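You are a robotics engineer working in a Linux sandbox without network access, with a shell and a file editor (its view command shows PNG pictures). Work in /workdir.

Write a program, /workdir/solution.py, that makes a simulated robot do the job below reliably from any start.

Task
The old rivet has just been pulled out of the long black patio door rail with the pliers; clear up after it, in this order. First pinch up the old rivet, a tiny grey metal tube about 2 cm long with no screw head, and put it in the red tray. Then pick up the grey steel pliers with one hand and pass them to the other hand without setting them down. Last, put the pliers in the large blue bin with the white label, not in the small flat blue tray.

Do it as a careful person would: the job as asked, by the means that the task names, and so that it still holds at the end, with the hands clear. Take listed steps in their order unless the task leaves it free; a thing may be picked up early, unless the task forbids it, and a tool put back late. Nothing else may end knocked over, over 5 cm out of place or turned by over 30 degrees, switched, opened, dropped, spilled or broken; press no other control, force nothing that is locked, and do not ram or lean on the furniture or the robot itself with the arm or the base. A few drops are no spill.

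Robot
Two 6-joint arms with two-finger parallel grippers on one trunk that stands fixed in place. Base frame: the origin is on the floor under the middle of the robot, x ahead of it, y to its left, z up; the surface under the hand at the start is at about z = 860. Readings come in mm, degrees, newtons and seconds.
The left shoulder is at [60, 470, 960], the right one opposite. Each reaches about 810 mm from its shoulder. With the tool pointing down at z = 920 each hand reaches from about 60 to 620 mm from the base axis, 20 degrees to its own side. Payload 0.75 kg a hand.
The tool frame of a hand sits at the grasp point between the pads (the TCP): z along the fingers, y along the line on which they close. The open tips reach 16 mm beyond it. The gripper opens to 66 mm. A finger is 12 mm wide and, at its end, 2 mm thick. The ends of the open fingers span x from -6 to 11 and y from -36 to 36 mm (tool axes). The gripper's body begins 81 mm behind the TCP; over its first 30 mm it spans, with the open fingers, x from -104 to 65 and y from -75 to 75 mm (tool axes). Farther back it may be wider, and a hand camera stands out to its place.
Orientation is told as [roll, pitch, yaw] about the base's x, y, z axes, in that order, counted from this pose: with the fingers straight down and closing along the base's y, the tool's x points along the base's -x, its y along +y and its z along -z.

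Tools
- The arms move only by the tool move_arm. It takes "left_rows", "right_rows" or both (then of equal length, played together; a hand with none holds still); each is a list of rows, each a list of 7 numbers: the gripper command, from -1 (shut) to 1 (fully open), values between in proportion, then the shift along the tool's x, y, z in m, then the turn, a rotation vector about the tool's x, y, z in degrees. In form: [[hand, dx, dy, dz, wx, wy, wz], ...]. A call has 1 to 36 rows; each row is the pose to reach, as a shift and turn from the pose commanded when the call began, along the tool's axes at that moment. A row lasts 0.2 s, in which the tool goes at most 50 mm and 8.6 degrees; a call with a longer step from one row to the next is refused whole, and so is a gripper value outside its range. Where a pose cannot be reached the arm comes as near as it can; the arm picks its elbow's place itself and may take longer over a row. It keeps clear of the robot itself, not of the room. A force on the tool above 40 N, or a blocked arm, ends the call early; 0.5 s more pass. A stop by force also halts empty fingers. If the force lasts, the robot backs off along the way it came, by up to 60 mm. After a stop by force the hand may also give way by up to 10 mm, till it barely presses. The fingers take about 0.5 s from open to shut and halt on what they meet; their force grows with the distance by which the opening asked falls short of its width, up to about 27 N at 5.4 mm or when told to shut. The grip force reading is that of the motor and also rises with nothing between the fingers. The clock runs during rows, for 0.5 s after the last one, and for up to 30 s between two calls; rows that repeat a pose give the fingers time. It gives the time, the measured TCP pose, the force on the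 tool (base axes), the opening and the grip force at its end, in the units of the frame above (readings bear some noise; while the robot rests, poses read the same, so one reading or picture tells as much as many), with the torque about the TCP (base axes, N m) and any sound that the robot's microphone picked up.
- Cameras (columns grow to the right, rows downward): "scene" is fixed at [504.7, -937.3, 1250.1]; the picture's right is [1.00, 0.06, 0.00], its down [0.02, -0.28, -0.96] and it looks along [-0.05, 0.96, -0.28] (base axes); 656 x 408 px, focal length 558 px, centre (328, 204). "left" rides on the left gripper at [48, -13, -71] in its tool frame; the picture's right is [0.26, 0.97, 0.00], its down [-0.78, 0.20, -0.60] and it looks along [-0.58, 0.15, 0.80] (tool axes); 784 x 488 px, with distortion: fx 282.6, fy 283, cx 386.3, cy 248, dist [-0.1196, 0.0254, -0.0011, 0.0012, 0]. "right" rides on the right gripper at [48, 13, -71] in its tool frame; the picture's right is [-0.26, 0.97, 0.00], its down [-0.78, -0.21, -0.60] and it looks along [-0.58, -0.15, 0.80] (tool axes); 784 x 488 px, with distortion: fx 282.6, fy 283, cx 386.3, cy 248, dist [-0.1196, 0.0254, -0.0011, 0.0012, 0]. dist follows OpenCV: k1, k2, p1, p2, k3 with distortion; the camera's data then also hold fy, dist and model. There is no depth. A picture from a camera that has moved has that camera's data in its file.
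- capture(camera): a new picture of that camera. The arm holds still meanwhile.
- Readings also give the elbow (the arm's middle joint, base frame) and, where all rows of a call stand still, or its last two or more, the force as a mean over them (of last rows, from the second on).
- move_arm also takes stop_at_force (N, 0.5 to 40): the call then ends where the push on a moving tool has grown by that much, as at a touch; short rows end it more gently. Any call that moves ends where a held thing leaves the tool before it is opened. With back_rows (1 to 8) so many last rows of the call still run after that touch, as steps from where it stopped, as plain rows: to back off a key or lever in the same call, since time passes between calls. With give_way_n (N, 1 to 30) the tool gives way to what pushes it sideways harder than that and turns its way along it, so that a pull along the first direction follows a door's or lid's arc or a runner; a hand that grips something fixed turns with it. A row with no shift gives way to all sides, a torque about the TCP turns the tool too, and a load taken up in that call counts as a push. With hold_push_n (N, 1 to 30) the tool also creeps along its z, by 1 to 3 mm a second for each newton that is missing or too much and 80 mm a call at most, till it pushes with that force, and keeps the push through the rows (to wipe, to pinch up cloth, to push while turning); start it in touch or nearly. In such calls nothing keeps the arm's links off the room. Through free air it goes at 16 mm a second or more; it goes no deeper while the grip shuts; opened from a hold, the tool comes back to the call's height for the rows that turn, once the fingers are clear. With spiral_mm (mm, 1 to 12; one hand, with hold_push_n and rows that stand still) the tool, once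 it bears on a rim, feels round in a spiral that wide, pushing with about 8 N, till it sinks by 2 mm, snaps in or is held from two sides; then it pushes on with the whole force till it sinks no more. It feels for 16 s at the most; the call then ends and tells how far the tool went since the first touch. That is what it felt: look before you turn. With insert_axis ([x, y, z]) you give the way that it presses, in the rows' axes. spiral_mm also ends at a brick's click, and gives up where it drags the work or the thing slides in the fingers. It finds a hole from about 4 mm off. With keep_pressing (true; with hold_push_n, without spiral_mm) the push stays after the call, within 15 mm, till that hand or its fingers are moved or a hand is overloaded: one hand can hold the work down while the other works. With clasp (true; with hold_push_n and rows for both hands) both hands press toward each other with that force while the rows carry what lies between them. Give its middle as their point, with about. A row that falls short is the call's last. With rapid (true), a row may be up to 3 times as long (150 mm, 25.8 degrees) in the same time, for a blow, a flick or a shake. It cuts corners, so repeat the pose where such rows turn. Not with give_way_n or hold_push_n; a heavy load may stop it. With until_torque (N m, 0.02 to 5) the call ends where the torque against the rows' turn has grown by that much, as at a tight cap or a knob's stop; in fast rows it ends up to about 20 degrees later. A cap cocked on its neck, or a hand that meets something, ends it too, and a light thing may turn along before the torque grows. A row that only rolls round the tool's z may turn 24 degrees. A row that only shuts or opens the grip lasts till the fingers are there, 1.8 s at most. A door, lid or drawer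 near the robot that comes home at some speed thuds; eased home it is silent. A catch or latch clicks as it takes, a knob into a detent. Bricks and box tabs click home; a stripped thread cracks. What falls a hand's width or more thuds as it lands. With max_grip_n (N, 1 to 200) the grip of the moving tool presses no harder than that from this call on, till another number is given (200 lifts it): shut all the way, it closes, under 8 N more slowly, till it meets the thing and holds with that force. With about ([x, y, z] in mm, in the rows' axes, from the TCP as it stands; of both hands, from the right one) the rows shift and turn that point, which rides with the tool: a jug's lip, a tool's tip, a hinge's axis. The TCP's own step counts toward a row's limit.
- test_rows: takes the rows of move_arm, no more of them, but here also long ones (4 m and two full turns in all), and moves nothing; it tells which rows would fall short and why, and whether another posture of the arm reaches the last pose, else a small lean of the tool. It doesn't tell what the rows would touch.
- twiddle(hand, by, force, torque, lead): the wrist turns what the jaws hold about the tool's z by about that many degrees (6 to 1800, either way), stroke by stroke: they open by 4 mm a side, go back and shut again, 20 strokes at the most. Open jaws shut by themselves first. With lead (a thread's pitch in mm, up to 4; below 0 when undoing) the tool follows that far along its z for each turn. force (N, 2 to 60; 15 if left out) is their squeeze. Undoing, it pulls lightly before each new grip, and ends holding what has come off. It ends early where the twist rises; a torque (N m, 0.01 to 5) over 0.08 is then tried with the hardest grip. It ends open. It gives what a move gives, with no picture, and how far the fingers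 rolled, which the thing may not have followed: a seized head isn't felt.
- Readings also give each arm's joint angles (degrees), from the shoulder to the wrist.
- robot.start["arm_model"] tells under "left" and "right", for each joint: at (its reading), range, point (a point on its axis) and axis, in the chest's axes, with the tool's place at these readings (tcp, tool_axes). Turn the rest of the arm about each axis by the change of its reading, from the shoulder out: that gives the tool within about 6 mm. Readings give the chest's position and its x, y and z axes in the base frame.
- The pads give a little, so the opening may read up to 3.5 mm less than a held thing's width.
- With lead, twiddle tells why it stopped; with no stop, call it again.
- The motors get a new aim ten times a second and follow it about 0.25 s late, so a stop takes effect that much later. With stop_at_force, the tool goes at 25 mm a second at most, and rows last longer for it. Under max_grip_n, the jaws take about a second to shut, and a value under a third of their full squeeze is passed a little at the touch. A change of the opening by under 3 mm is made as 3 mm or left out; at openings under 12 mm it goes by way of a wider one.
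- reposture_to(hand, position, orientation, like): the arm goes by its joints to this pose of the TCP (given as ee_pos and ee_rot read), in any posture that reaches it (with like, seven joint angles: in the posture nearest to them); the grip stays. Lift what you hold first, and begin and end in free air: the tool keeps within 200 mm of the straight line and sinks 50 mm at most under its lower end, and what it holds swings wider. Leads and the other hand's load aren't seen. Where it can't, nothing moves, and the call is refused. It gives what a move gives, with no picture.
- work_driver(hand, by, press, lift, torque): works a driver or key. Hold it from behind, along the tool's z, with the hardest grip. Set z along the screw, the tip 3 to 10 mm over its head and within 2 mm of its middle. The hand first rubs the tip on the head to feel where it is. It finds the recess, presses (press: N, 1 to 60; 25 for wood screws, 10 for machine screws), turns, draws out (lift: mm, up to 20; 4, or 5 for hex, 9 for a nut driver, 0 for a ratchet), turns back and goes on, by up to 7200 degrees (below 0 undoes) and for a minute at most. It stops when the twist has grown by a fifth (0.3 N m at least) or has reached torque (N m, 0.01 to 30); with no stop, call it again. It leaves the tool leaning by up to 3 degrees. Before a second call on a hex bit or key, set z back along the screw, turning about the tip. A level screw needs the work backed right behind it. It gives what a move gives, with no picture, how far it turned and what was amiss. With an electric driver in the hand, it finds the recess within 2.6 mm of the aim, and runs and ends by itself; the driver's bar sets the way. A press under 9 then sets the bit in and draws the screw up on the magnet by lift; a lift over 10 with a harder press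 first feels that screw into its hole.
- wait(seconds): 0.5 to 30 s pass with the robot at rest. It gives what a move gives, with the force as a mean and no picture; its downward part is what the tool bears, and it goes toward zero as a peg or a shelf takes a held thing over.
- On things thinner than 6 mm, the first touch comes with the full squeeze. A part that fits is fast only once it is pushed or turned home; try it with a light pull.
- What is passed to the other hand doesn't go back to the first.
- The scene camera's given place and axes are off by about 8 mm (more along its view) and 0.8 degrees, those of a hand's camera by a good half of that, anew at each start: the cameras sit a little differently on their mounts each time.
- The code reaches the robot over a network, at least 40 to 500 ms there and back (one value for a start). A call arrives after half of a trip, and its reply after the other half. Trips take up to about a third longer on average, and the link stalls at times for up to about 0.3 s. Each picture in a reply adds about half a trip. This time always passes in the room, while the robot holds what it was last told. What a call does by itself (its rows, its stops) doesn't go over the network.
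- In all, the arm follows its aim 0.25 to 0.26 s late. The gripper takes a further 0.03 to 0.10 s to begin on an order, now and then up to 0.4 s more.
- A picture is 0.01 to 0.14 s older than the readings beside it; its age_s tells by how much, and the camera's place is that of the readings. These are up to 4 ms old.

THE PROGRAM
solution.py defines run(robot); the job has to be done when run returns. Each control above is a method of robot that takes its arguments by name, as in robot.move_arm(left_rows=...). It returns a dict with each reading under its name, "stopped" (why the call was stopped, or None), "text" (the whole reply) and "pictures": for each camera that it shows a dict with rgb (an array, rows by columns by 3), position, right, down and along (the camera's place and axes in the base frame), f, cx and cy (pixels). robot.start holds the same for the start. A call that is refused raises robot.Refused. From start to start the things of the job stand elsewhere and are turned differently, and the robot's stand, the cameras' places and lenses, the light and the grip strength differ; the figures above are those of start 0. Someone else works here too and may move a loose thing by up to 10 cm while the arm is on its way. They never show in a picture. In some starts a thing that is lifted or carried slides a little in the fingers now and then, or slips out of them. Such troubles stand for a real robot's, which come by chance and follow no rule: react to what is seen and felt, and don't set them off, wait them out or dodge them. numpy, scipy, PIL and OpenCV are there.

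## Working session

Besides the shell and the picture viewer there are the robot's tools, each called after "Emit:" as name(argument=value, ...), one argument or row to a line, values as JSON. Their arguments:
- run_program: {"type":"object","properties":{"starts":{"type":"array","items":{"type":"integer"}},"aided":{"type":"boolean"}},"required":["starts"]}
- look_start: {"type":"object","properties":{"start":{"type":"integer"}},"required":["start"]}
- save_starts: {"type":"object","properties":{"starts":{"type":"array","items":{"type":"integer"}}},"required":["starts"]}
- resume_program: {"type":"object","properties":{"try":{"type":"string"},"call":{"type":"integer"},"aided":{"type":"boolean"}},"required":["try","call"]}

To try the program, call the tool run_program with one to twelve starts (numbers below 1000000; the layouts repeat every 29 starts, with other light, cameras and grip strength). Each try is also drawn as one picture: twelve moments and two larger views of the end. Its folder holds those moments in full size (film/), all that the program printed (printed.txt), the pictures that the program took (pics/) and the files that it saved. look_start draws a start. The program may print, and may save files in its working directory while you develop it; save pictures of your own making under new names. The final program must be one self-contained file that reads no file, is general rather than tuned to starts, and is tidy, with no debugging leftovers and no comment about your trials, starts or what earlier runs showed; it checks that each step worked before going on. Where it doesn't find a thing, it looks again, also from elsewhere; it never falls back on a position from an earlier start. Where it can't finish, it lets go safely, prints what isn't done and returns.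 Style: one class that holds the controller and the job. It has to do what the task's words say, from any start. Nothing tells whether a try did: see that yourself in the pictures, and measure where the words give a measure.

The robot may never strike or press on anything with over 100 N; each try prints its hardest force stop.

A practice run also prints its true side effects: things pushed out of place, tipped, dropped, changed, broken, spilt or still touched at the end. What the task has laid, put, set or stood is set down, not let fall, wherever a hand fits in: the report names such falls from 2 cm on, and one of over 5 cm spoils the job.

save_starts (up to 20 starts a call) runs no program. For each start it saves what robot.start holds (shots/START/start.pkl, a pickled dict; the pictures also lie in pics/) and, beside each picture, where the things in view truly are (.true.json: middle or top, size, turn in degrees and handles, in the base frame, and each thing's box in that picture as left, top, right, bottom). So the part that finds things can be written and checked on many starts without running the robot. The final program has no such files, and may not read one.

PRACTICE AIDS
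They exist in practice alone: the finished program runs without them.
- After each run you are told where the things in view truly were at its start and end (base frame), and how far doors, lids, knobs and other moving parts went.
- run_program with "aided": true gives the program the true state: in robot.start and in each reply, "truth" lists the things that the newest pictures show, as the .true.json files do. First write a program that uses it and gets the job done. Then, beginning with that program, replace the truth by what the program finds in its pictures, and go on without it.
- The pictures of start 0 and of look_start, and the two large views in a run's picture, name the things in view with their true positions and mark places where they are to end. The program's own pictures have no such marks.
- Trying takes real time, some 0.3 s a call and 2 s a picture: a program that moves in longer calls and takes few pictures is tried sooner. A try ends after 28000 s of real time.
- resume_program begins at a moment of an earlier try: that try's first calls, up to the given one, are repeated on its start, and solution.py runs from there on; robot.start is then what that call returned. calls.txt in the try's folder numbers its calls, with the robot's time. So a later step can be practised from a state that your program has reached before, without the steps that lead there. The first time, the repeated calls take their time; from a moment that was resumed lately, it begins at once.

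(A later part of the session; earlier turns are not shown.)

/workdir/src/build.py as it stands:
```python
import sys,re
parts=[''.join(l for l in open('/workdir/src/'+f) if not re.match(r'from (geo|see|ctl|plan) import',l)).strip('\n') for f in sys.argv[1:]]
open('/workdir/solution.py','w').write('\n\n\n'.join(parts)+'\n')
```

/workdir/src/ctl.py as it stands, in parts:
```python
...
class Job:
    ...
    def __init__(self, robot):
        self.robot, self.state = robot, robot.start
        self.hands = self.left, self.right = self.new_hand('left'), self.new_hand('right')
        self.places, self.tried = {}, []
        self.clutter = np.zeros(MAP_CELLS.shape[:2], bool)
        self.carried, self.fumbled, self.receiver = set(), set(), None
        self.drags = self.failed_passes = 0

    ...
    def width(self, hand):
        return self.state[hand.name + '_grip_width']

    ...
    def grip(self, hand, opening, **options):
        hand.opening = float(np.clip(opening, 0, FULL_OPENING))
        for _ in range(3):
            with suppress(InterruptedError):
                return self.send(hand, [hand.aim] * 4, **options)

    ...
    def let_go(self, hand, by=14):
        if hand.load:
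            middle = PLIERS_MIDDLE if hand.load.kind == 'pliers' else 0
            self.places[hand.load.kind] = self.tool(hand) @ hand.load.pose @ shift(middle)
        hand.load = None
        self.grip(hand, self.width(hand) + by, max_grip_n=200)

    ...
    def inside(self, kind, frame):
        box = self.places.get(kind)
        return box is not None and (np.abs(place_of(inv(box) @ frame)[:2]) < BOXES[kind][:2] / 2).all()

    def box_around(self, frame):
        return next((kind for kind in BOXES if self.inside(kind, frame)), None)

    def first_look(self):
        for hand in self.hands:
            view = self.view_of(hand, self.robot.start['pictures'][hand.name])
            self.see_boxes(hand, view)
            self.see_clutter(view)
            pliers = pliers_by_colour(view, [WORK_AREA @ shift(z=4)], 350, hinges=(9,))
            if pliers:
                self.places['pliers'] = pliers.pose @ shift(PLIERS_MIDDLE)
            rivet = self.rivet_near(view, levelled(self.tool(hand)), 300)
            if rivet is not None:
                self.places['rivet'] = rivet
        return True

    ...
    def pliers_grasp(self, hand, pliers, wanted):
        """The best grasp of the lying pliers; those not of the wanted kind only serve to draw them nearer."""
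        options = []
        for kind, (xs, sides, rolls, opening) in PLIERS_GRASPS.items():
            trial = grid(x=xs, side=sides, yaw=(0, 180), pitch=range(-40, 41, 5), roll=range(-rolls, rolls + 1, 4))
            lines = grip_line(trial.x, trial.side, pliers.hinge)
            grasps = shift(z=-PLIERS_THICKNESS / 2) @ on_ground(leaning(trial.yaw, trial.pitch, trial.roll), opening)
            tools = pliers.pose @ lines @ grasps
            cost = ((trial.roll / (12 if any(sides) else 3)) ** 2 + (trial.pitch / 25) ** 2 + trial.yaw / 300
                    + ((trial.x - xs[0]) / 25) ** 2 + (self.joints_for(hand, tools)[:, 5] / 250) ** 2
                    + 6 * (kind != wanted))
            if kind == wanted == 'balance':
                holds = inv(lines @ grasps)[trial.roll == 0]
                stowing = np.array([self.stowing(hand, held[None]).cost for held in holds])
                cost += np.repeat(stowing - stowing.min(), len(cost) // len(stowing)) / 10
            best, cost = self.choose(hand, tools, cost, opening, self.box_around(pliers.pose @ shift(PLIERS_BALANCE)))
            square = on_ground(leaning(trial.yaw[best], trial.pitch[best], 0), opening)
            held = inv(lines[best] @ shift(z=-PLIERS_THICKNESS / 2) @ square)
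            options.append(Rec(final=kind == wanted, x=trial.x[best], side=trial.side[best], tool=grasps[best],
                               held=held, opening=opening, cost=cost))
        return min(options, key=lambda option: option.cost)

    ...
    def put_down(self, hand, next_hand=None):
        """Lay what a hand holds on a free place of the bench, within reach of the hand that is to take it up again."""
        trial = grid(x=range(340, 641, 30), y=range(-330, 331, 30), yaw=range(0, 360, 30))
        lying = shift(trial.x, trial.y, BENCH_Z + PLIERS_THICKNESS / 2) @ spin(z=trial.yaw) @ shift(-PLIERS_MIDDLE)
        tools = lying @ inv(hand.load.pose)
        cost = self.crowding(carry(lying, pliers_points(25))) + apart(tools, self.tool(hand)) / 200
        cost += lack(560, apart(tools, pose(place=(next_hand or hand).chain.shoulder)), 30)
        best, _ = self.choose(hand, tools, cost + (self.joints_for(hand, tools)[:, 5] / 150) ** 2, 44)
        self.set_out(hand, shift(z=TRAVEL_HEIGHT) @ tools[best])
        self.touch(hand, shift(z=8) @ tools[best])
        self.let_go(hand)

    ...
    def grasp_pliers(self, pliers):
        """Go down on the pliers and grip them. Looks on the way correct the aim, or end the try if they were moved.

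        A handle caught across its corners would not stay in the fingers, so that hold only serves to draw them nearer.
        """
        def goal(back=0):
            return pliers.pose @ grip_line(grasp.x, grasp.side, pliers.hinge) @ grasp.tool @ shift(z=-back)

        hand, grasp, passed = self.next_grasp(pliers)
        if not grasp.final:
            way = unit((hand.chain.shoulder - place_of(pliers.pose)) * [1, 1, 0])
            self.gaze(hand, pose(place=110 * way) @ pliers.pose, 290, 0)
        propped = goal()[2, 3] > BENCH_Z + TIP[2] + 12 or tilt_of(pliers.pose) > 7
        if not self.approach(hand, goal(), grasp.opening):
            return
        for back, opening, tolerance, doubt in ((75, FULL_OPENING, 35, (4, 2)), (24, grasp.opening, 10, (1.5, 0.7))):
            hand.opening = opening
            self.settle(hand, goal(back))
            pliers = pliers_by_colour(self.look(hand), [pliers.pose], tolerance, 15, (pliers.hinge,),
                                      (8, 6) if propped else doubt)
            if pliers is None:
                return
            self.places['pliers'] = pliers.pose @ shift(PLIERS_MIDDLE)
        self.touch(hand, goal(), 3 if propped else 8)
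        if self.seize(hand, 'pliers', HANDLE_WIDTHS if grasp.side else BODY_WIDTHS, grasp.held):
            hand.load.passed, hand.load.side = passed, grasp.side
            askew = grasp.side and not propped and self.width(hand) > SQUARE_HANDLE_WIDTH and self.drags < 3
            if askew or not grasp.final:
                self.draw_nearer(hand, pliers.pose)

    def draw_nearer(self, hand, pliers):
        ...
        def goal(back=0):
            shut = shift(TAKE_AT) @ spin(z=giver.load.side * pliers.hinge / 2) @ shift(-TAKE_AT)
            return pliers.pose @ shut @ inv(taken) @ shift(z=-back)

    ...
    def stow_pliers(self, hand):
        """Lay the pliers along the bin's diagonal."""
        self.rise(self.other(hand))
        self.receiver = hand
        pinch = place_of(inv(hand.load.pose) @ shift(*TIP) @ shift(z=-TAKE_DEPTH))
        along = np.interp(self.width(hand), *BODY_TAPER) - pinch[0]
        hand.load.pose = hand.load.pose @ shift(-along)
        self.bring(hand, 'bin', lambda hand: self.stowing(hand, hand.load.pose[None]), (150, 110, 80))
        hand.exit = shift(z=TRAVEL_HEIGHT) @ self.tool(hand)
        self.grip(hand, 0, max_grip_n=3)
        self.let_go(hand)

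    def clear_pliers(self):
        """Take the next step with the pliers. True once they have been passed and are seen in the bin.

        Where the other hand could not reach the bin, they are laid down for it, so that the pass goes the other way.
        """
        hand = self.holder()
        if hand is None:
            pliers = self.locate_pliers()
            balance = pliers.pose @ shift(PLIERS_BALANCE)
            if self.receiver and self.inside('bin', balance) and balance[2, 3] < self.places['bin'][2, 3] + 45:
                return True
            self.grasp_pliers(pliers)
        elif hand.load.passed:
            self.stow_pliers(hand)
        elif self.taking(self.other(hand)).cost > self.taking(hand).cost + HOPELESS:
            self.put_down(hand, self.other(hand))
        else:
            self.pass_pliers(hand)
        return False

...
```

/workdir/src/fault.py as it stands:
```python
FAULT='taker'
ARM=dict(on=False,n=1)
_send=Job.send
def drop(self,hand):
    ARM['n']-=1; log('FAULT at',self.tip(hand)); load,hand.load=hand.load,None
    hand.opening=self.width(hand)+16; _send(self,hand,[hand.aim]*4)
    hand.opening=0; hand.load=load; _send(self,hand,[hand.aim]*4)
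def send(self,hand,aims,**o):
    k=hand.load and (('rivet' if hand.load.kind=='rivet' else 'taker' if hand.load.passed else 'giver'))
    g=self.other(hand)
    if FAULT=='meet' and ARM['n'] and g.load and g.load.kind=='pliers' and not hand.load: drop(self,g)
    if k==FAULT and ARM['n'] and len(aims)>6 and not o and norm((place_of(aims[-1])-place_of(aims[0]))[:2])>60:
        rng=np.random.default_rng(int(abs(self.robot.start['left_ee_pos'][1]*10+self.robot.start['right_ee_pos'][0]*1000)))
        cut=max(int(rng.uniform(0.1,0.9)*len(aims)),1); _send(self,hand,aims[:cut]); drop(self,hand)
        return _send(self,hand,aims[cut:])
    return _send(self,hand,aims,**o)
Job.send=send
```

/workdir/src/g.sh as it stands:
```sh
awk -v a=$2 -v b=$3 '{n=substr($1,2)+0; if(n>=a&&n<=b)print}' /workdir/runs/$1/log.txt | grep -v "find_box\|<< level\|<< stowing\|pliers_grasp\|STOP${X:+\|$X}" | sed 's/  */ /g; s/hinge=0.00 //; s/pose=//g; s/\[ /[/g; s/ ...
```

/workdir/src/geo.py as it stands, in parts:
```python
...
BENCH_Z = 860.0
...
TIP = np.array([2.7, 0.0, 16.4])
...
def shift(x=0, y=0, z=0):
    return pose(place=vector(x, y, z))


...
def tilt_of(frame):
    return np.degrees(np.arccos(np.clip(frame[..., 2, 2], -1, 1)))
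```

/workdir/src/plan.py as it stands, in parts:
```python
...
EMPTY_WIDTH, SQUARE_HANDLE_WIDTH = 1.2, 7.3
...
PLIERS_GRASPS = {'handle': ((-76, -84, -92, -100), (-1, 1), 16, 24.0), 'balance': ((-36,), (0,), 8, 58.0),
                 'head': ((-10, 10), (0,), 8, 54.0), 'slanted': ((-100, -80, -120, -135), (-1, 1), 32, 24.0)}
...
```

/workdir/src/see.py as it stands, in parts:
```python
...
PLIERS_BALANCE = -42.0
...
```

```bash
cd /workdir/src && grep -n "FAULT" ../runs/023_start*/log.txt; n=$(grep FAULT ../runs/023_start2/log.txt | sed 's/\[\([0-9]*\)\].*/\1/'); X='gaze\|by_colour\|by_edges' W=190 ./g.sh 023_start2 $((n-2)) $((n+50))
```

```text
../runs/023_start0/log.txt:197:[68] FAULT at [ 499.2    3.3 1024.7]
../runs/023_start13/log.txt:188:[64] FAULT at [ 476.3   10.6 1017.8]
../runs/023_start2/log.txt:180:[59] FAULT at [ 445.8  -32.  1030.9]
../runs/023_start22/log.txt:185:[62] FAULT at [ 422.2   13.6 1005.3]
../runs/023_start7/log.txt:185:[61] FAULT at [ 427.7  -72.2 1005.3]

[57] move r t 142.90 [507.3, -147.1, 1103.3] [-95.6, 75.9, 175.8] F [9.8, 3.8, -0.2] w 25.50 22.30 g 0.10  m [-0.1 0.4 -0.9] q [15 27 83 96 78 83]
[57] >> bring left bin (150, 110, 80)
[58] move r t 149.50 [268.1, -355.9, 1124.5] [-2.0, -0.1, 0.2] F [2.4, -0.9, 0.8] w 25.50 66.10 g 0.00  m [-1.5 -3.2 4.4] q [31 -20 99 -2 104 30]
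[59] move l t 152.20 [449.3, -17.9, 1039.0] [-31.3, -67.5, -68.5] F [-1.1, -0.1, -6.2] w 25.50 66.10 g 26.50 
[59] FAULT at [445.8 -32. 1030.9]
[60] move l t 153.90 [448.7, -17.6, 1048.6] [-29.3, -68.2, -70.3] F [12.0, -8.0, -3.9] w 41.50 66.10 g 0.00 
[61] move l t 155.70 [448.2, -17.7, 1050.3] [-29.2, -68.4, -70.4] F [16.3, -10.0, -3.6] w 0.00 66.10 g 25.80 
[61] PRINT Trying again: the pliers slipped out of the left hand.
[61] >> locate_pliers
[62] move l t 162.10 [271.9, 354.3, 1120.9] [-1.3, 0.6, -0.2] F [11.8, -4.0, 10.5] w 66.10 66.10 g 0.00  m [1.9 1.6 0.9] q [28 -21 100 1 101 29]
[63] move r t 166.40 [384.6, -46.5, 1028.4] [-1.1, -7.7, 49.0] F [-13.0, -18.4, -9.4] w 66.10 66.10 g 0.10  m [-2.9 0.9 5.5] q [53 33 50 -2 90 4]
[64] foreign_area bin 0
[64] << locate_pliers {<[399. -86.9 888.2] [-1.7 -9.1 95.6]> hinge=7.12 shown=0.69 fit=0.89 gain=24.50}
[64] >> grasp_pliers {<[399. -86.9 888.2] [-1.7 -9.1 95.6]> hinge=7.12 shown=0.69 fit=0.89 gain=24.50}
[65] move r t 178.90 [269.4, -354.2, 1120.4] [-1.8, 1.2, -0.3] F [4.8, 3.8, 7.1] w 66.10 66.10 g 0.00  m [-0.6 -1.6 0.4] q [30 -20 99 -1 103 30]
[66] move l t 183.10 [287.7, 44.7, 1062.6] [-0.3, -5.7, -59.0] F [-9.1, 17.8, -11.9] w 66.10 66.10 g 0.00  m [-1.1 -0.4 1.6] q [61 22 60 1 93 3]
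[67] >> approach left <[374.5 -161.3 893. ] [152.1 30.7 84.5]> 24.00
[68] move l t 187.90 [317.3, -98.3, 995.4] [28.2, -31.5, -95.9] F [-1.9, 6.8, -1.9] w 66.10 66.10 g 0.00  m [-2.1 -1.2 3.7] q [69 30 69 -18 43 -9]
[69] << approach True
[70] move l t 191.40 [339.6, -124.8, 948.5] [26.3, -32.1, -94.9] F [-4.0, 10.3, -2.3] w 66.10 66.10 g 0.10  m [-3.2 -0.5 -1.5] q [68 39 61 -16 41 -11]
[71] move l t 193.30 [343.7, -123.0, 951.4] [26.1, -32.1, -94.2] F [-4.0, 13.0, 0.7] w 66.10 66.10 g 0.10  m [0.9 1.4 1.4] q [68 39 61 -16 41 -11]
[73] move l t 196.30 [366.8, -149.3, 914.3] [25.4, -32.8, -93.7] F [5.6, -13.5, 3.6] w 24.10 66.10 g 0.00  m [0.1 -1.2 -0.5] q [66 49 49 -13 43 -13]
[74] << grasp_pliers None
[74] >> locate_pliers
[75] move l t 199.40 [350.1, -130.5, 967.5] [25.0, -31.6, -93.5] F [2.7, -5.3, -4.4] w 24.10 66.10 g 0.00  m [-0.3 -0.6 -16.5] q [67 40 52 -13 48 -14]
[76] move l t 205.00 [268.6, 354.6, 1124.0] [-2.7, 0.9, 0.1] F [2.7, -1.4, 1.5] w 65.50 66.10 g 0.10  m [-1.2 1.7 4. ] q [28 -21 100 2 102 28]
[77] move r t 208.80 [378.6, -120.7, 1029.9] [-1.0, 7.6, 43.2] F [3.7, 3.0, 3.1] w 65.50 66.10 g 0.20  m [-1.8 1.5 -0.2] q [47 30 53 0 105 4]
[78] foreign_area bin 0
[78] << locate_pliers {<[399.2 -83.8 892.2] [2.2 -10.4 95.8]> hinge=8.23 shown=1.00 fit=0.96 gain=30.95}
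[78] >> grasp_pliers {<[399.2 -83.8 892.2] [2.2 -10.4 95.8]> hinge=8.23 shown=1.00 fit=0.96 gain=30.95}
[79] move r t 222.30 [271.6, -353.3, 1117.8] [-3.2, 0.3, -0.2] F [0.9, -0.1, -1.9] w 65.50 66.10 g 0.10  m [1.7 -0.8 -2.2] q [31 -20 99 -2 103 31]
[80] move l t 226.40 [286.8, 47.8, 1061.5] [-1.7, -5.6, -58.5] F [-4.2, 9.9, -6.8] w 65.50 66.10 g 0.20  m [-2. -0.1 0.5] q [61 21 61 2 92 3]
[81] >> approach left <[375.7 -153.8 894.9] [-156.8 -30.1 -92.8]> 24.00
[82] move l t 235.30 [325.8, -93.6, 998.3] [-22.6, 31.0, 87.5] F [-0.3, -1.8, -0.4] w 65.50 66.10 g 0.00  m [-1.8 -2.1 0.1] q [67 31 65 -11 48 166]
[83] << approach True
[84] move l t 239.10 [345.6, -119.2, 955.5] [-21.1, 31.2, 88.0] F [-6.7, 15.1, -2.6] w 65.50 66.10 g 0.00  m [-2.4 -1.4 1. ] q [66 40 57 -9 47 164]
[86] move l t 242.10 [361.4, -140.2, 914.1] [-25.5, 29.6, 89.9] F [-7.2, 18.4, -2.5] w 23.50 66.10 g 0.10  m [-0.6 0.7 -0.8] q [68 49 48 -18 47 172]
[88] move l t 244.90 [370.0, -155.4, 895.6] [-29.6, 29.0, 87.3] F [-10.3, 27.3, 1.3] w 23.50 66.10 g 0.10  m [-0.6 -0.2 0.8] q [68 55 42 -22 47 173]
[89] move l t 246.10 [370.6, -156.5, 895.5] [-30.2, 29.2, 87.1] F [-10.5, 29.8, 1.4] w 23.50 66.10 g 0.00 
[90] move l t 247.20 [370.7, -156.7, 895.4] [-30.4, 29.3, 87.2] F [-6.0, 17.0, 5.3] w 23.50 66.10 g 0.10 
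[90] << touch None
[91] move l t 249.00 [370.8, -156.6, 892.1] [-30.5, 28.9, 86.9] F [-10.6, 31.2, 0.3] w 12.80 66.10 g 0.70 
[92] move l t 250.90 [370.3, -157.0, 891.6] [-30.2, 28.8, 86.8] F [-6.3, 14.8, 2.4] w 6.40 66.10 g 33.40 
[92] << seize 6.40 True
[92] >> draw_nearer left <[391.3 -85.1 897.1] [-6. -12.1 99.9]>
[92] >> drag left <[391.3 -85.1 897.1] [-6. -12.1 99.9]>
[92] << drag <[250.3 -217. 893.6] [-147.6 -27.7 -154.2]>
[93] move l t 259.10 [306.7, -199.0, 903.7] [-35.5, 29.8, 37.5] F [10.7, 2.7, 7.6] w 8.10 66.10 g 32.60 
[94] move l t 261.00 [256.5, -214.7, 893.7] [-36.9, 30.1, 27.9] F [2.3, -7.3, 0.1] w 0.00 66.10 g 25.80 stopped in row 5 (left hand): the held thing left the tool; 
[95] move l t 262.70 [257.3, -214.7, 892.7] [-36.8, 30.0, 28.4] F [9.4, -20.6, 1.6] w 13.90 66.10 g 0.00 
[95] PRINT Trying again: the pliers slipped out of the left hand.
[95] >> locate_pliers
[96] move l t 265.50 [259.5, -178.2, 970.5] [-35.9, 29.7, 29.1] F [11.9, -27.5, 3.7] w 13.90 66.10 g 0.00  m [0. 0.4 -10. ] q [67 43 50 28 47 94]
[97] move l t 271.30 [267.7, 356.2, 1124.8] [-2.8, 1.4, 0.1] F [5.1, -1.7, 7.3] w 65.50 66.10 g 0.00  m [-2.1 3.1 4.8] q [28 -21 99 2 102 28]
[98] move r t 275.10 [225.0, -210.7, 1031.0] [-1.7, 7.5, 51.3] F [-0.2, -0.7, 1.4] w 65.50 66.10 g 0.00  m [0.7 0.6 0.8] q [58 -4 101 0 91 7]
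[99] foreign_area bin 0
[99] << locate_pliers {<[341.9 -149.3 871.7] [-1.3 -0.4 103.6]> hinge=-0.10 shown=0.79 fit=0.78 gain=11.74}
[99] >> grasp_pliers {<[341.9 -149.3 871.7] [-1.3 -0.4 103.6]> hinge=-0.10 shown=0.79 fit=0.78 gain=11.74}
[99] >> approach right <[377.3 -216.3 884. ] [-178.6 0.2 -68.1]> 24.00
[100] move r t 287.70 [372.9, -219.2, 1012.5] [0.4, 2.6, 112.1] F [-3.6, -1.6, -0.8] w 65.50 66.10 g 0.10  m [-1.8 -1.4 -1.4] q [40 9 87 -2 84 -72]
[101] << approach True
[102] move r t 291.40 [375.7, -215.4, 960.2] [0.2, 2.3, 111.8] F [-4.6, -2.3, -0.4] w 65.50 66.10 g 0.00  m [-0.1 1.9 1.2] q [40 12 94 -2 75 -72]
[103] << grasp_pliers None
[103] >> locate_pliers
[104] move r t 294.10 [375.9, -215.6, 977.2] [1.3, 2.7, 112.0] F [3.3, 1.8, -3.4] w 65.50 66.10 g 0.10  m [0.2 -0.3 -9.2] q [40 11 90 -2 80 -71]
[105] move r t 298.50 [329.6, -184.4, 1030.0] [-1.9, 7.2, 41.8] F [4.1, 6.5, 3.0] w 65.50 66.10 g 0.00  m [0.1 0.5 -0.2] q [47 12 81 -1 95 5]
[106] foreign_area bin 0
[106] << locate_pliers {<[320.6 -158.5 893.1] [6.8 -10.2 111.9]> hinge=1.61 shown=0.99 fit=0.92 gain=27.57}
[106] >> grasp_pliers {<[320.6 -158.5 893.1] [6.8 -10.2 111.9]> hinge=1.61 shown=0.99 fit=0.92 gain=27.57}
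[107] move r t 310.70 [269.1, -355.6, 1120.9] [-2.8, 0.0, -0.2] F [0.0, -1.0, -3.0] w 65.50 66.10 g 0.10  m [-0.7 -3.1 0.9] q [31 -20 99 -2 103 31]
[108] move l t 315.20 [227.8, -10.6, 1065.6] [-1.6, -7.1, -67.0] F [-4.3, 11.0, -6.1] w 65.50 66.10 g 0.10  m [-4. 0.2 4.5] q [70 28 50 2 95 2]
[109] >> approach left <[314.7 -144.6 912.8] [179.7 29.5 116.9]> 54.00
```

View /workdir/runs/023_start2/film.png

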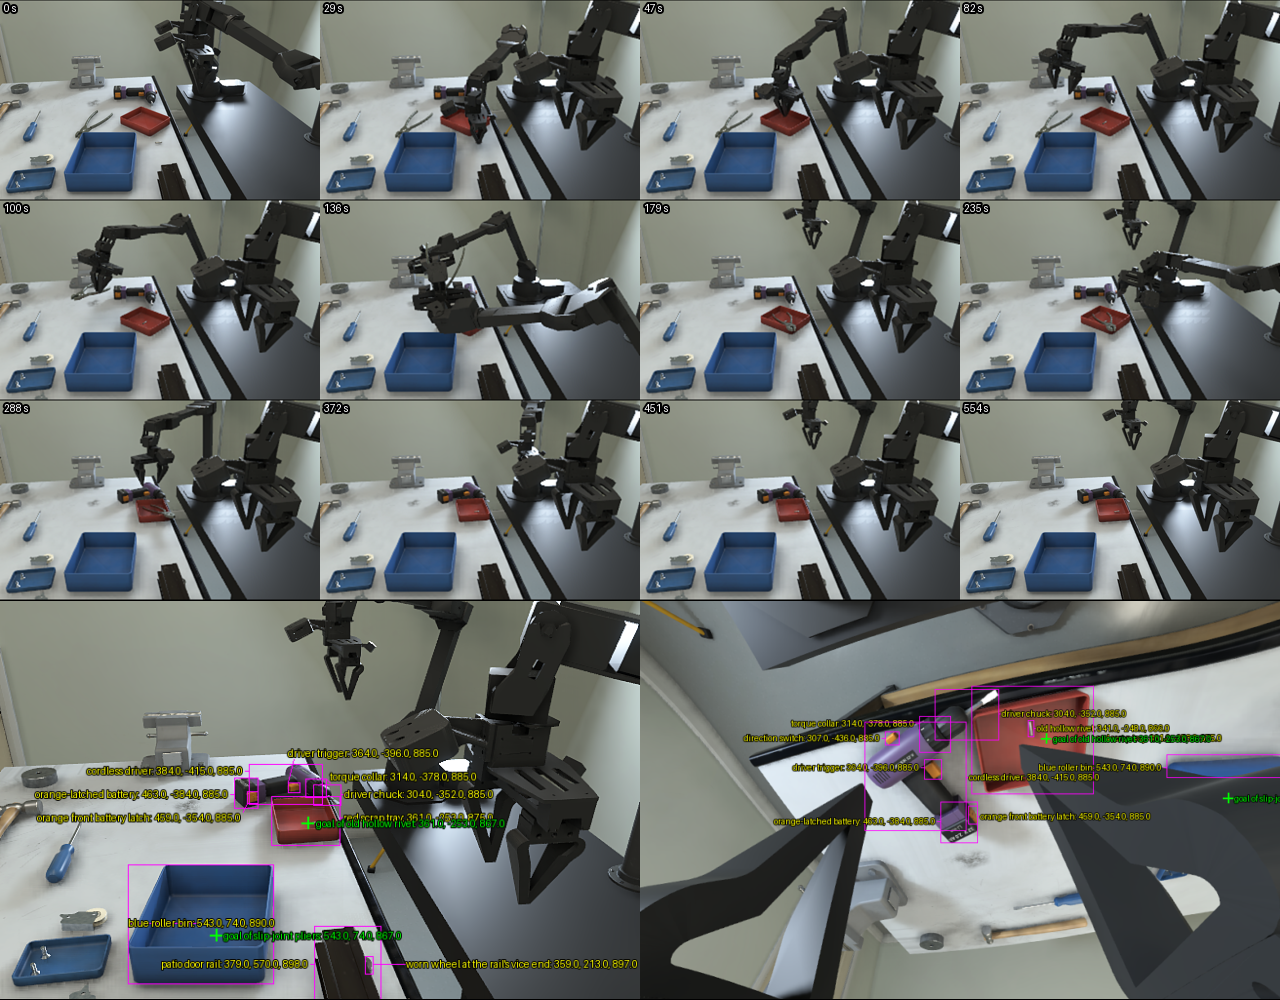

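```bash
cd /workdir/src && python3 - <<'EOF'
s=open('ctl.py').read()
def rep(a,b):
    global s
    assert s.count(a)==1,(a,s.count(a)); s=s.replace(a,b)
rep('''    def first_look(self):''','''    def lie_free(self, pliers):
        """Whether the pliers lie flat on the bench itself."""
        balance = pliers.pose @ shift(PLIERS_BALANCE)
        return tilt_of(balance) < 7 and balance[2, 3] < BENCH_Z + 16 and not self.box_around(balance)

    def first_look(self):''')
rep('''        for kind, (xs, sides, rolls, opening) in PLIERS_GRASPS.items():
''','''        for kind, (xs, sides, rolls, opening) in PLIERS_GRASPS.items():
            if kind == 'slanted' and not self.lie_free(pliers):
                continue
''')
rep("those not of the wanted kind only serve to draw them nearer.","those not of the wanted kind only serve to lay them better.")
rep("        propped = goal()[2, 3] > BENCH_Z + TIP[2] + 12 or tilt_of(pliers.pose) > 7\n","        free = self.lie_free(pliers)\n")
rep("(8, 6) if propped else doubt)","doubt if free else (8, 6))")
rep("3 if propped else 8)","8 if free else 3)")
rep('''            askew = grasp.side and not propped and self.width(hand) > SQUARE_HANDLE_WIDTH and self.drags < 3
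            if askew or not grasp.final:
                self.draw_nearer(hand, pliers.pose)
''','''            askew = grasp.side and self.width(hand) > SQUARE_HANDLE_WIDTH and self.drags < 3
            if free and (askew or not grasp.final):
                self.draw_nearer(hand, pliers.pose)
            elif not grasp.final:
                self.put_down(hand)
''')
rep("x=range(340, 641, 30), y","x=range(430, 641, 30), y")
rep("self.carried, self.fumbled, self.receiver = set(), set(), None","self.carried, self.fumbled, self.receiver, self.stowed = set(), set(), None, False")
rep('''        self.grip(hand, 0, max_grip_n=3)
        self.let_go(hand)
''','''        self.grip(hand, 0, max_grip_n=3)
        self.let_go(hand)
        self.stowed = True
''')
rep('''            if self.receiver and self.inside('bin', balance) and balance[2, 3] < self.places['bin'][2, 3] + 45:
                return True
            self.grasp_pliers(pliers)
''','''            in_bin = self.inside('bin', balance) and balance[2, 3] < self.places['bin'][2, 3] + 45
            if in_bin and self.receiver and (self.stowed or sum(self.inside('bin', tool) for tool in self.tried) > 3):
                return True
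            self.stowed = False
            self.grasp_pliers(pliers)
''')
rep('''        Where the other hand could not reach the bin, they are laid down for it, so that the pass goes the other way.
''','''        Where the other hand could not reach the bin, they are laid down for it, so that the pass goes the other way.
        If they fell into the bin, they are taken up again to be set down, as long as the fingers can get at them.
''')
open('ctl.py','w').write(s)
EOF
awk 'length>120' ctl.py; python3 build.py geo.py see.py plan.py ctl.py dbg.py fault.py && python3 t39.py 8,15,5,8 19; n=61;  X='gaze\|by_colour\|by_edges\|move' W=150 ./g.sh 023_start7 $n 130 | grep -v "persist\|PRINT Done"
```

```text
8  | [ 666. -201.] -158 r x-36 s0 c8.7 cr0.0 q6 4>82 (0.3s) | [ 591. -173.] 142 r x-76 s1 c2.2 cr0.6
19  | [ 649. -127.] -154 r x-10 s0 c8.6 cr0.0 q6 8>69 (0.3s) | [ 528. -106.] 176 r x-76 s1 c1.4 cr0.0

[61] FAULT at [427.7 -72.2 1005.3]
[63] PRINT Trying again: the pliers slipped out of the left hand.
[63] >> locate_pliers m [1.1 2.1 0.9] q [32 -21 100 -3 101 31] m [-0. 1.5 1.9] q [50 29 53 -2 94 3]
[66] foreign_area bin 0
[66] << locate_pliers {<[446.5 -59.6 863.7] [-0.6 -0.2 96.8]> hinge=1.62 shown=1.00 fit=0.91 gain=26.56}
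[66] >> grasp_pliers {<[446.5 -59.6 863.7] [-0.6 -0.2 96.8]> hinge=1.62 shown=1.00 fit=0.91 gain=26.56} m [-0.6 -0.7 2.1] q [31 -22 100 -2 101 31] m [
[69] >> approach left <[442.4 -45.7 881.4] [171.3 24.8 96.5]> 54.00 m [-3. -1.7 1.6] q [52 30 62 2 63 -31]
[71] << approach True m [-1.6 -0.1 -0.6] q [52 37 60 3 58 -31] m [-0.3 -0.8 0.6] q [53 47 50 2 59 -30] m [-1.3 -0.3 -1.6] q [53 50 48 2 58 -30]
[80] << touch None
[82] << seize 27.90 True
[82] >> draw_nearer left <[444.3 -67.9 862.9] [-0.4 -1. 96.5]>
[82] >> drag left <[444.3 -67.9 862.9] [-0.4 -1. 96.5]>
[82] << drag <[417.5 -36.5 879.7] [171.7 23.9 80.8]> m [0.8 -2.6 -3. ] q [52 45 58 11 56 -50] m [0.1 -1.6 -0.9] q [52 45 58 11 55 -50]
[85] << draw_nearer None
[85] << grasp_pliers None
[85] >> locate_pliers m [-1.5 1.7 -12.5] q [51 36 53 10 69 -49] m [-1.2 3.5 2.4] q [32 -21 100 -3 101 31] m [-0.5 -1. 0. ] q [49 26 58 -2 96 3]
[89] foreign_area bin 0
[89] << locate_pliers {<[422.3 -43.3 862.5] [-0.8 0. 84.5]> hinge=-0.17 shown=1.00 fit=0.91 gain=26.27}
[89] >> grasp_pliers {<[422.3 -43.3 862.5] [-0.8 0. 84.5]> hinge=-0.17 shown=1.00 fit=0.91 gain=26.27}
[89] >> approach left <[419.3 -73.3 876.6] [179.1 30. 84.1]> 58.00 m [-0.2 -0.2 0.2] q [31 -22 100 -2 101 31] m [-2.7 -1.7 0.8] q [46 38 51 20 72 -53]
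[92] << approach True m [-1.2 -0.1 -0.5] q [49 45 47 19 69 -51] m [-1. -1. -1.6] q [51 53 41 19 65 -49] m [-0.4 -2. 2.2] q [52 55 41 19 63 -49]
[101] << touch None
[102] << seize 31.60 True
[102] << grasp_pliers None
[102] >> stow_pliers left
[102] >> bring left bin (150, 110, 80) m [-0.2 -1.1 -24.9] q [53 39 50 20 56 -47] m [-1.5 -2.7 -9.7] q [46 37 50 -16 48 12] m [-1.6 -1. 1.8] q [40 43 
[114] << bring None
[116] << stow_pliers None
[116] >> locate_pliers m [-0.4 -0.1 9.5] q [41 42 50 -5 35 5] m [-1. 4.9 8.6] q [31 -21 100 -2 102 31] m [-1.1 0.5 -1.3] q [42 36 53 -4 61 3]
[120] foreign_area bin 4107 m [-1.3 1.4 -0.1] q [67 41 50 -45 75 73]
[122] foreign_area bin 3459
[122] << locate_pliers {<[532.5 44. 869.2] [-0. -0. 144.6]> hinge=0.00}
[122] >> locate_rivet m [0.4 2.4 -11.1] q [29 28 55 -2 91 3]
[124] foreign_area tray 113
[124] << locate_rivet <[554.7 -228.4 857.8] [0. 0. 92.2]>
[124] >> withdraw m [-1. -1.5 3.8] q [31 -21 100 -2 102 30]
[125] << withdraw True
[125] mounts 0.93 [49.3 -14.1 -76.9] 0.85 [44.6 9.8 -66. ] t 349.20
```

Emit:
run_program(
  starts=[0,2,25,9],
  aided=true,
)

```text
start 0: the program ran to its end; ended at 350 s after 113 calls; force stops 0; side effects: pliers was dropped, not set down; slip-joint pliers was let fall 13 cm into its place; picture: runs/024_start0/film.png
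truly, at the start (base frame, mm): old hollow rivet middle [370.0, -30.0, 862.0], turned -90.0 degrees; red scrap tray middle [428.0, -235.0, 875.0], turned 95.0 degrees; slip-joint pliers middle [610.0, -294.0, 866.0], turned -165.0 degrees; blue roller bin middle [510.0, -7.0, 890.0], turned 151.0 degrees; old slotted screw middle [379.0, 154.0, 898.0], turned 0.0 degrees; worn door roller middle [369.0, 192.0, 896.0], turned -91.0 degrees; worn wheel at the rail's vice end middle [359.0, 213.0, 897.0], turned to 0.0 degrees (shut 0.0, open 360.0); driver chuck middle [353.0, -328.0, 885.0], turned to -0.0 degrees (shut 0.0, open 360.0); torque collar middle [352.0, -356.0, 885.0], turned to 80.0 degrees (shut 0.0, open 240.0); direction switch middle [319.0, -406.0, 885.0], slid to 14.0 (shut 0.0, open 14.0); driver trigger middle [389.0, -394.0, 885.0], slid to -0.0 (shut 0.0, open 8.0); cordless driver middle [399.0, -420.0, 885.0], turned 86.0 degrees; deck board offcut middle [388.0, 334.0, 872.0], turned -90.0 degrees; orange front battery latch middle [493.0, -398.0, 885.0], turned to -0.0 degrees (shut 0.0, open 7.0); orange-latched battery middle [483.0, -426.0, 885.0], turned 86.0 degrees
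truly, at the end (base frame, mm): old hollow rivet middle [428.0, -237.0, 866.0], turned -60.0 degrees; red scrap tray middle [428.0, -235.0, 875.0], turned 95.0 degrees; slip-joint pliers middle [533.0, 65.0, 891.0], turned 99.0 degrees; blue roller bin middle [531.0, 83.0, 890.0], turned 151.0 degrees; direction switch middle [319.0, -406.0, 885.0], slid to 14.0 (shut 0.0, open 14.0); torque collar middle [352.0, -356.0, 885.0], turned to 80.0 degrees (shut 0.0, open 240.0); driver chuck middle [353.0, -328.0, 885.0], turned to -0.0 degrees (shut 0.0, open 360.0); cordless driver middle [399.0, -420.0, 885.0], turned 86.0 degrees; driver trigger middle [389.0, -394.0, 885.0], slid to -0.0 (shut 0.0, open 8.0); deck board offcut middle [388.0, 334.0, 872.0], turned -90.0 degrees; worn door roller middle [369.0, 192.0, 896.0], turned -91.0 degrees; old slotted screw middle [379.0, 154.0, 898.0], turned 0.0 degrees; orange front battery latch middle [493.0, -398.0, 885.0], turned to -0.0 degrees (shut 0.0, open 7.0); patio door rail middle [379.0, 570.0, 898.0], turned -90.0 degrees; orange-latched battery middle [483.0, -426.0, 885.0], turned 86.0 degrees
truly, parts that move: worn wheel at the rail's vice end turns from 0 (shut) to 360 (open) degrees: 0 at the start, 0 to 0 on the way, 0 at the end; driver chuck turns from 0 (shut) to 360 (open) degrees: -0 at the start, -0 to -0 on the way, -0 at the end; torque collar turns from 0 (shut) to 240 (open) degrees: 80 at the start, 80 to 80 on the way, 80 at the end; direction switch slides from 0 (shut) to 14 (open) mm: 14 at the start, 14 to 14 on the way, 14 at the end; driver trigger slides from 0 (shut) to 8 (open) mm: -0 at the start, -0 to -0 on the way, -0 at the end; orange front battery latch turns from 0 (shut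) to 7 (open) degrees: -0 at the start, -0 to -0 on the way, -0 at the end; nylon roller wheel turns from 0 (shut) to 360 (open) degrees: -0 at the start, -0 to -0 on the way, -0 at the end; pliers handle turns from 0 (shut) to 26 (open) degrees: 11 at the start, -0 to 26 on the way, -0 at the end
Trying again: the pliers slipped out of the left hand.
Done: put the rivet in the red tray
Done: pass the pliers to the other hand
Done: put the pliers in the blue bin
Done: take the hands clear

start 2: the program ran to its end; ended at 474 s after 156 calls; force stops 3, the hardest at 40 N; side effects: none; picture: runs/024_start2/film.png
truly, at the start (base frame, mm): old hollow rivet middle [370.0, -30.0, 862.0], turned -90.0 degrees; red scrap tray middle [399.0, -164.0, 875.0], turned 132.0 degrees; slip-joint pliers middle [605.0, -193.0, 866.0], turned 68.0 degrees; blue roller bin middle [543.0, 74.0, 890.0], turned -9.0 degrees; old slotted screw middle [379.0, 154.0, 898.0], turned 0.0 degrees; worn door roller middle [369.0, 192.0, 896.0], turned -91.0 degrees; worn wheel at the rail's vice end middle [359.0, 213.0, 897.0], turned to 0.0 degrees (shut 0.0, open 360.0); driver chuck middle [353.0, -329.0, 885.0], turned to -0.0 degrees (shut 0.0, open 360.0); torque collar middle [351.0, -356.0, 885.0], turned to 80.0 degrees (shut 0.0, open 240.0); direction switch middle [319.0, -406.0, 885.0], slid to 14.0 (shut 0.0, open 14.0); deck board offcut middle [388.0, 334.0, 872.0], turned -90.0 degrees; driver trigger middle [389.0, -394.0, 885.0], slid to -0.0 (shut 0.0, open 8.0); cordless driver middle [399.0, -420.0, 885.0], turned 86.0 degrees; pliers handle middle [587.0, -173.0, 864.0], turned to 11.0 degrees (shut 0.0, open 26.0); orange front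 battery latch middle [493.0, -398.0, 885.0], turned to -0.0 degrees (shut 0.0, open 7.0); orange-latched battery middle [483.0, -426.0, 885.0], turned 86.0 degrees
truly, at the end (base frame, mm): old hollow rivet middle [328.0, -157.0, 866.0], turned -12.0 degrees; red scrap tray middle [395.0, -169.0, 875.0], turned 126.0 degrees; slip-joint pliers middle [540.0, 85.0, 879.0], turned 118.0 degrees; blue roller bin middle [543.0, 74.0, 890.0], turned -9.0 degrees; direction switch middle [319.0, -406.0, 885.0], slid to 14.0 (shut 0.0, open 14.0); torque collar middle [351.0, -356.0, 885.0], turned to 80.0 degrees (shut 0.0, open 240.0); driver chuck middle [353.0, -329.0, 885.0], turned to -0.0 degrees (shut 0.0, open 360.0); driver trigger middle [389.0, -394.0, 885.0], slid to -0.0 (shut 0.0, open 8.0); cordless driver middle [399.0, -420.0, 885.0], turned 86.0 degrees; deck board offcut middle [388.0, 334.0, 872.0], turned -90.0 degrees; worn wheel at the rail's vice end middle [359.0, 213.0, 897.0], turned to 0.0 degrees (shut 0.0, open 360.0); orange front battery latch middle [493.0, -398.0, 885.0], turned to -0.0 degrees (shut 0.0, open 7.0); patio door rail middle [379.0, 570.0, 898.0], turned -90.0 degrees; orange-latched battery middle [483.0, -426.0, 885.0], turned 86.0 degrees; pliers handle middle [533.0, 94.0, 893.0], turned to -0.0 degrees (shut 0.0, open 26.0)
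truly, parts that move: worn wheel at the rail's vice end turns from 0 (shut) to 360 (open) degrees: 0 at the start, 0 to 0 on the way, 0 at the end; driver chuck turns from 0 (shut) to 360 (open) degrees: -0 at the start, -0 to -0 on the way, -0 at the end; torque collar turns from 0 (shut) to 240 (open) degrees: 80 at the start, 80 to 80 on the way, 80 at the end; direction switch slides from 0 (shut) to 14 (open) mm: 14 at the start, 14 to 14 on the way, 14 at the end; driver trigger slides from 0 (shut) to 8 (open) mm: -0 at the start, -0 to -0 on the way, -0 at the end; pliers handle turns from 0 (shut) to 26 (open) degrees: 11 at the start, -0 to 26 on the way, -0 at the end; orange front battery latch turns from 0 (shut) to 7 (open) degrees: -0 at the start, -0 to -0 on the way, -0 at the end; nylon roller wheel turns from 0 (shut) to 360 (open) degrees: -0 at the start, -0 to -0 on the way, -0 at the end
Trying again: the pliers slipped out of the left hand.
Trying again: stopped in row 6 (left hand): the force on the tool passed its limit at 40 N (the readings are from after the stop); the commanded pose is now the measured one.
Trying again: stopped in row 6 (left hand): the force on the tool passed its limit at 40 N (the readings are from after the stop); the commanded pose is now the measured one.
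Trying again: stopped in row 6 (left hand): the force on the tool passed its limit at 40 N (the readings are from after the stop); the commanded pose is now the measured one.
Done: put the rivet in the red tray
Done: pass the pliers to the other hand
Done: put the pliers in the blue bin
Done: take the hands clear

start 25: the program ran to its end; ended at 1590 s after 621 calls; force stops 0; side effects: none; picture: runs/024_start25/film.png
truly, at the start (base frame, mm): old hollow rivet middle [370.0, -80.0, 862.0], turned -90.0 degrees; red scrap tray middle [383.0, -224.0, 875.0], turned 174.0 degrees; slip-joint pliers middle [585.0, -223.0, 866.0], turned 143.0 degrees; blue roller bin middle [529.0, -21.0, 890.0], turned 85.0 degrees; patio door rail middle [379.0, 520.0, 898.0], turned -90.0 degrees; driver chuck middle [353.0, -379.0, 885.0], turned to -0.0 degrees (shut 0.0, open 360.0); torque collar middle [351.0, -406.0, 885.0], turned to 80.0 degrees (shut 0.0, open 240.0); direction switch middle [319.0, -456.0, 885.0], slid to 14.0 (shut 0.0, open 14.0); driver trigger middle [389.0, -444.0, 885.0], slid to -0.0 (shut 0.0, open 8.0); deck board offcut middle [388.0, 284.0, 872.0], turned -90.0 degrees; cordless driver middle [399.0, -470.0, 885.0], turned 86.0 degrees; orange front battery latch middle [493.0, -448.0, 885.0], turned to -0.0 degrees (shut 0.0, open 7.0); orange-latched battery middle [483.0, -476.0, 885.0], turned 86.0 degrees; worn wheel at the rail's vice end middle [359.0, 163.0, 897.0], turned to 0.0 degrees (shut 0.0, open 360.0); pliers handle middle [561.0, -235.0, 864.0], turned to 11.0 degrees (shut 0.0, open 26.0); worn door roller middle [369.0, 142.0, 896.0], turned -91.0 degrees
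truly, at the end (base frame, mm): old hollow rivet middle [382.0, -231.0, 866.0], turned -50.0 degrees; red scrap tray middle [383.0, -232.0, 875.0], turned 174.0 degrees; slip-joint pliers middle [346.0, -64.0, 866.0], turned 99.0 degrees; blue roller bin middle [538.0, -20.0, 890.0], turned 86.0 degrees; driver chuck middle [353.0, -379.0, 885.0], turned to -0.0 degrees (shut 0.0, open 360.0); torque collar middle [351.0, -406.0, 885.0], turned to 80.0 degrees (shut 0.0, open 240.0); direction switch middle [319.0, -456.0, 885.0], slid to 14.0 (shut 0.0, open 14.0); driver trigger middle [389.0, -444.0, 885.0], slid to -0.0 (shut 0.0, open 8.0); cordless driver middle [399.0, -470.0, 885.0], turned 86.0 degrees; deck board offcut middle [388.0, 284.0, 872.0], turned -90.0 degrees; patio door rail middle [377.0, 525.0, 898.0], turned -91.0 degrees; worn wheel at the rail's vice end middle [355.0, 168.0, 897.0], turned to -0.0 degrees (shut 0.0, open 360.0); worn door roller middle [364.0, 147.0, 896.0], turned -90.0 degrees; orange front battery latch middle [493.0, -448.0, 885.0], turned to -0.0 degrees (shut 0.0, open 7.0); orange-latched battery middle [483.0, -476.0, 885.0], turned 86.0 degrees; old slotted screw middle [373.0, 109.0, 898.0], turned -1.0 degrees
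truly, parts that move: driver chuck turns from 0 (shut) to 360 (open) degrees: -0 at the start, -0 to -0 on the way, -0 at the end; torque collar turns from 0 (shut) to 240 (open) degrees: 80 at the start, 80 to 80 on the way, 80 at the end; direction switch slides from 0 (shut) to 14 (open) mm: 14 at the start, 14 to 14 on the way, 14 at the end; driver trigger slides from 0 (shut) to 8 (open) mm: -0 at the start, -0 to -0 on the way, -0 at the end; orange front battery latch turns from 0 (shut) to 7 (open) degrees: -0 at the start, -0 to -0 on the way, -0 at the end; worn wheel at the rail's vice end turns from 0 (shut) to 360 (open) degrees: 0 at the start, 0 to 0 on the way, -0 at the end; pliers handle turns from 0 (shut) to 26 (open) degrees: 11 at the start, -0 to 26 on the way, -0 at the end; steel roller wheel turns from 0 (shut) to 360 (open) degrees: -0 at the start, -0 to -0 on the way, -0 at the end
Trying again: the pliers slipped out of the left hand.
Done: put the rivet in the red tray
Done: pass the pliers to the other hand
Not done: put the pliers in the blue bin
Done: take the hands clear

start 9: the program ran to its end; ended at 279 s after 104 calls; force stops 0; side effects: none; picture: runs/024_start9/film.png
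truly, at the start (base frame, mm): old hollow rivet middle [370.0, -80.0, 862.0], turned -90.0 degrees; red scrap tray middle [440.0, -241.0, 875.0], turned 99.0 degrees; slip-joint pliers middle [659.0, -223.0, 866.0], turned -97.0 degrees; blue roller bin middle [539.0, 37.0, 890.0], turned -163.0 degrees; patio door rail middle [379.0, 520.0, 898.0], turned -90.0 degrees; driver chuck middle [353.0, -379.0, 885.0], turned to -0.0 degrees (shut 0.0, open 360.0); deck board offcut middle [388.0, 284.0, 872.0], turned -90.0 degrees; torque collar middle [351.0, -406.0, 885.0], turned to 80.0 degrees (shut 0.0, open 240.0); direction switch middle [319.0, -456.0, 885.0], slid to 14.0 (shut 0.0, open 14.0); driver trigger middle [389.0, -444.0, 885.0], slid to -0.0 (shut 0.0, open 8.0); old slotted screw middle [379.0, 104.0, 898.0], turned 0.0 degrees; cordless driver middle [399.0, -470.0, 885.0], turned 86.0 degrees; worn wheel at the rail's vice end middle [359.0, 163.0, 897.0], turned to 0.0 degrees (shut 0.0, open 360.0); worn door roller middle [369.0, 142.0, 896.0], turned -91.0 degrees; orange front battery latch middle [493.0, -448.0, 885.0], turned to -0.0 degrees (shut 0.0, open 7.0); orange-latched battery middle [483.0, -476.0, 885.0], turned 86.0 degrees
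truly, at the end (base frame, mm): old hollow rivet middle [436.0, -260.0, 866.0], turned -52.0 degrees; red scrap tray middle [435.0, -273.0, 875.0], turned 110.0 degrees; slip-joint pliers middle [534.0, -20.0, 869.0], turned 143.0 degrees; blue roller bin middle [540.0, -18.0, 890.0], turned -163.0 degrees; driver chuck middle [353.0, -379.0, 885.0], turned to -0.0 degrees (shut 0.0, open 360.0); torque collar middle [351.0, -406.0, 885.0], turned to 80.0 degrees (shut 0.0, open 240.0); direction switch middle [319.0, -456.0, 885.0], slid to 14.0 (shut 0.0, open 14.0); driver trigger middle [389.0, -444.0, 885.0], slid to -0.0 (shut 0.0, open 8.0); cordless driver middle [399.0, -470.0, 885.0], turned 86.0 degrees; deck board offcut middle [388.0, 284.0, 872.0], turned -90.0 degrees; patio door rail middle [379.0, 520.0, 898.0], turned -90.0 degrees; orange front battery latch middle [493.0, -448.0, 885.0], turned to -0.0 degrees (shut 0.0, open 7.0); orange-latched battery middle [483.0, -476.0, 885.0], turned 86.0 degrees
truly, parts that move: driver chuck turns from 0 (shut) to 360 (open) degrees: -0 at the start, -0 to -0 on the way, -0 at the end; torque collar turns from 0 (shut) to 240 (open) degrees: 80 at the start, 80 to 80 on the way, 80 at the end; direction switch slides from 0 (shut) to 14 (open) mm: 14 at the start, 14 to 14 on the way, 14 at the end; driver trigger slides from 0 (shut) to 8 (open) mm: -0 at the start, -0 to -0 on the way, -0 at the end; worn wheel at the rail's vice end turns from 0 (shut) to 360 (open) degrees: 0 at the start, 0 to 0 on the way, 0 at the end; orange front battery latch turns from 0 (shut) to 7 (open) degrees: -0 at the start, -0 to -0 on the way, -0 at the end; nylon roller wheel turns from 0 (shut) to 360 (open) degrees: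 -0 at the start, -0 to -0 on the way, -0 at the end; pliers handle turns from 0 (shut) to 26 (open) degrees: 11 at the start, -0 to 11 on the way, -0 at the end
Trying again: the pliers slipped out of the left hand.
Done: put the rivet in the red tray
Done: pass the pliers to the other hand
Done: put the pliers in the blue bin
Done: take the hands clear
```

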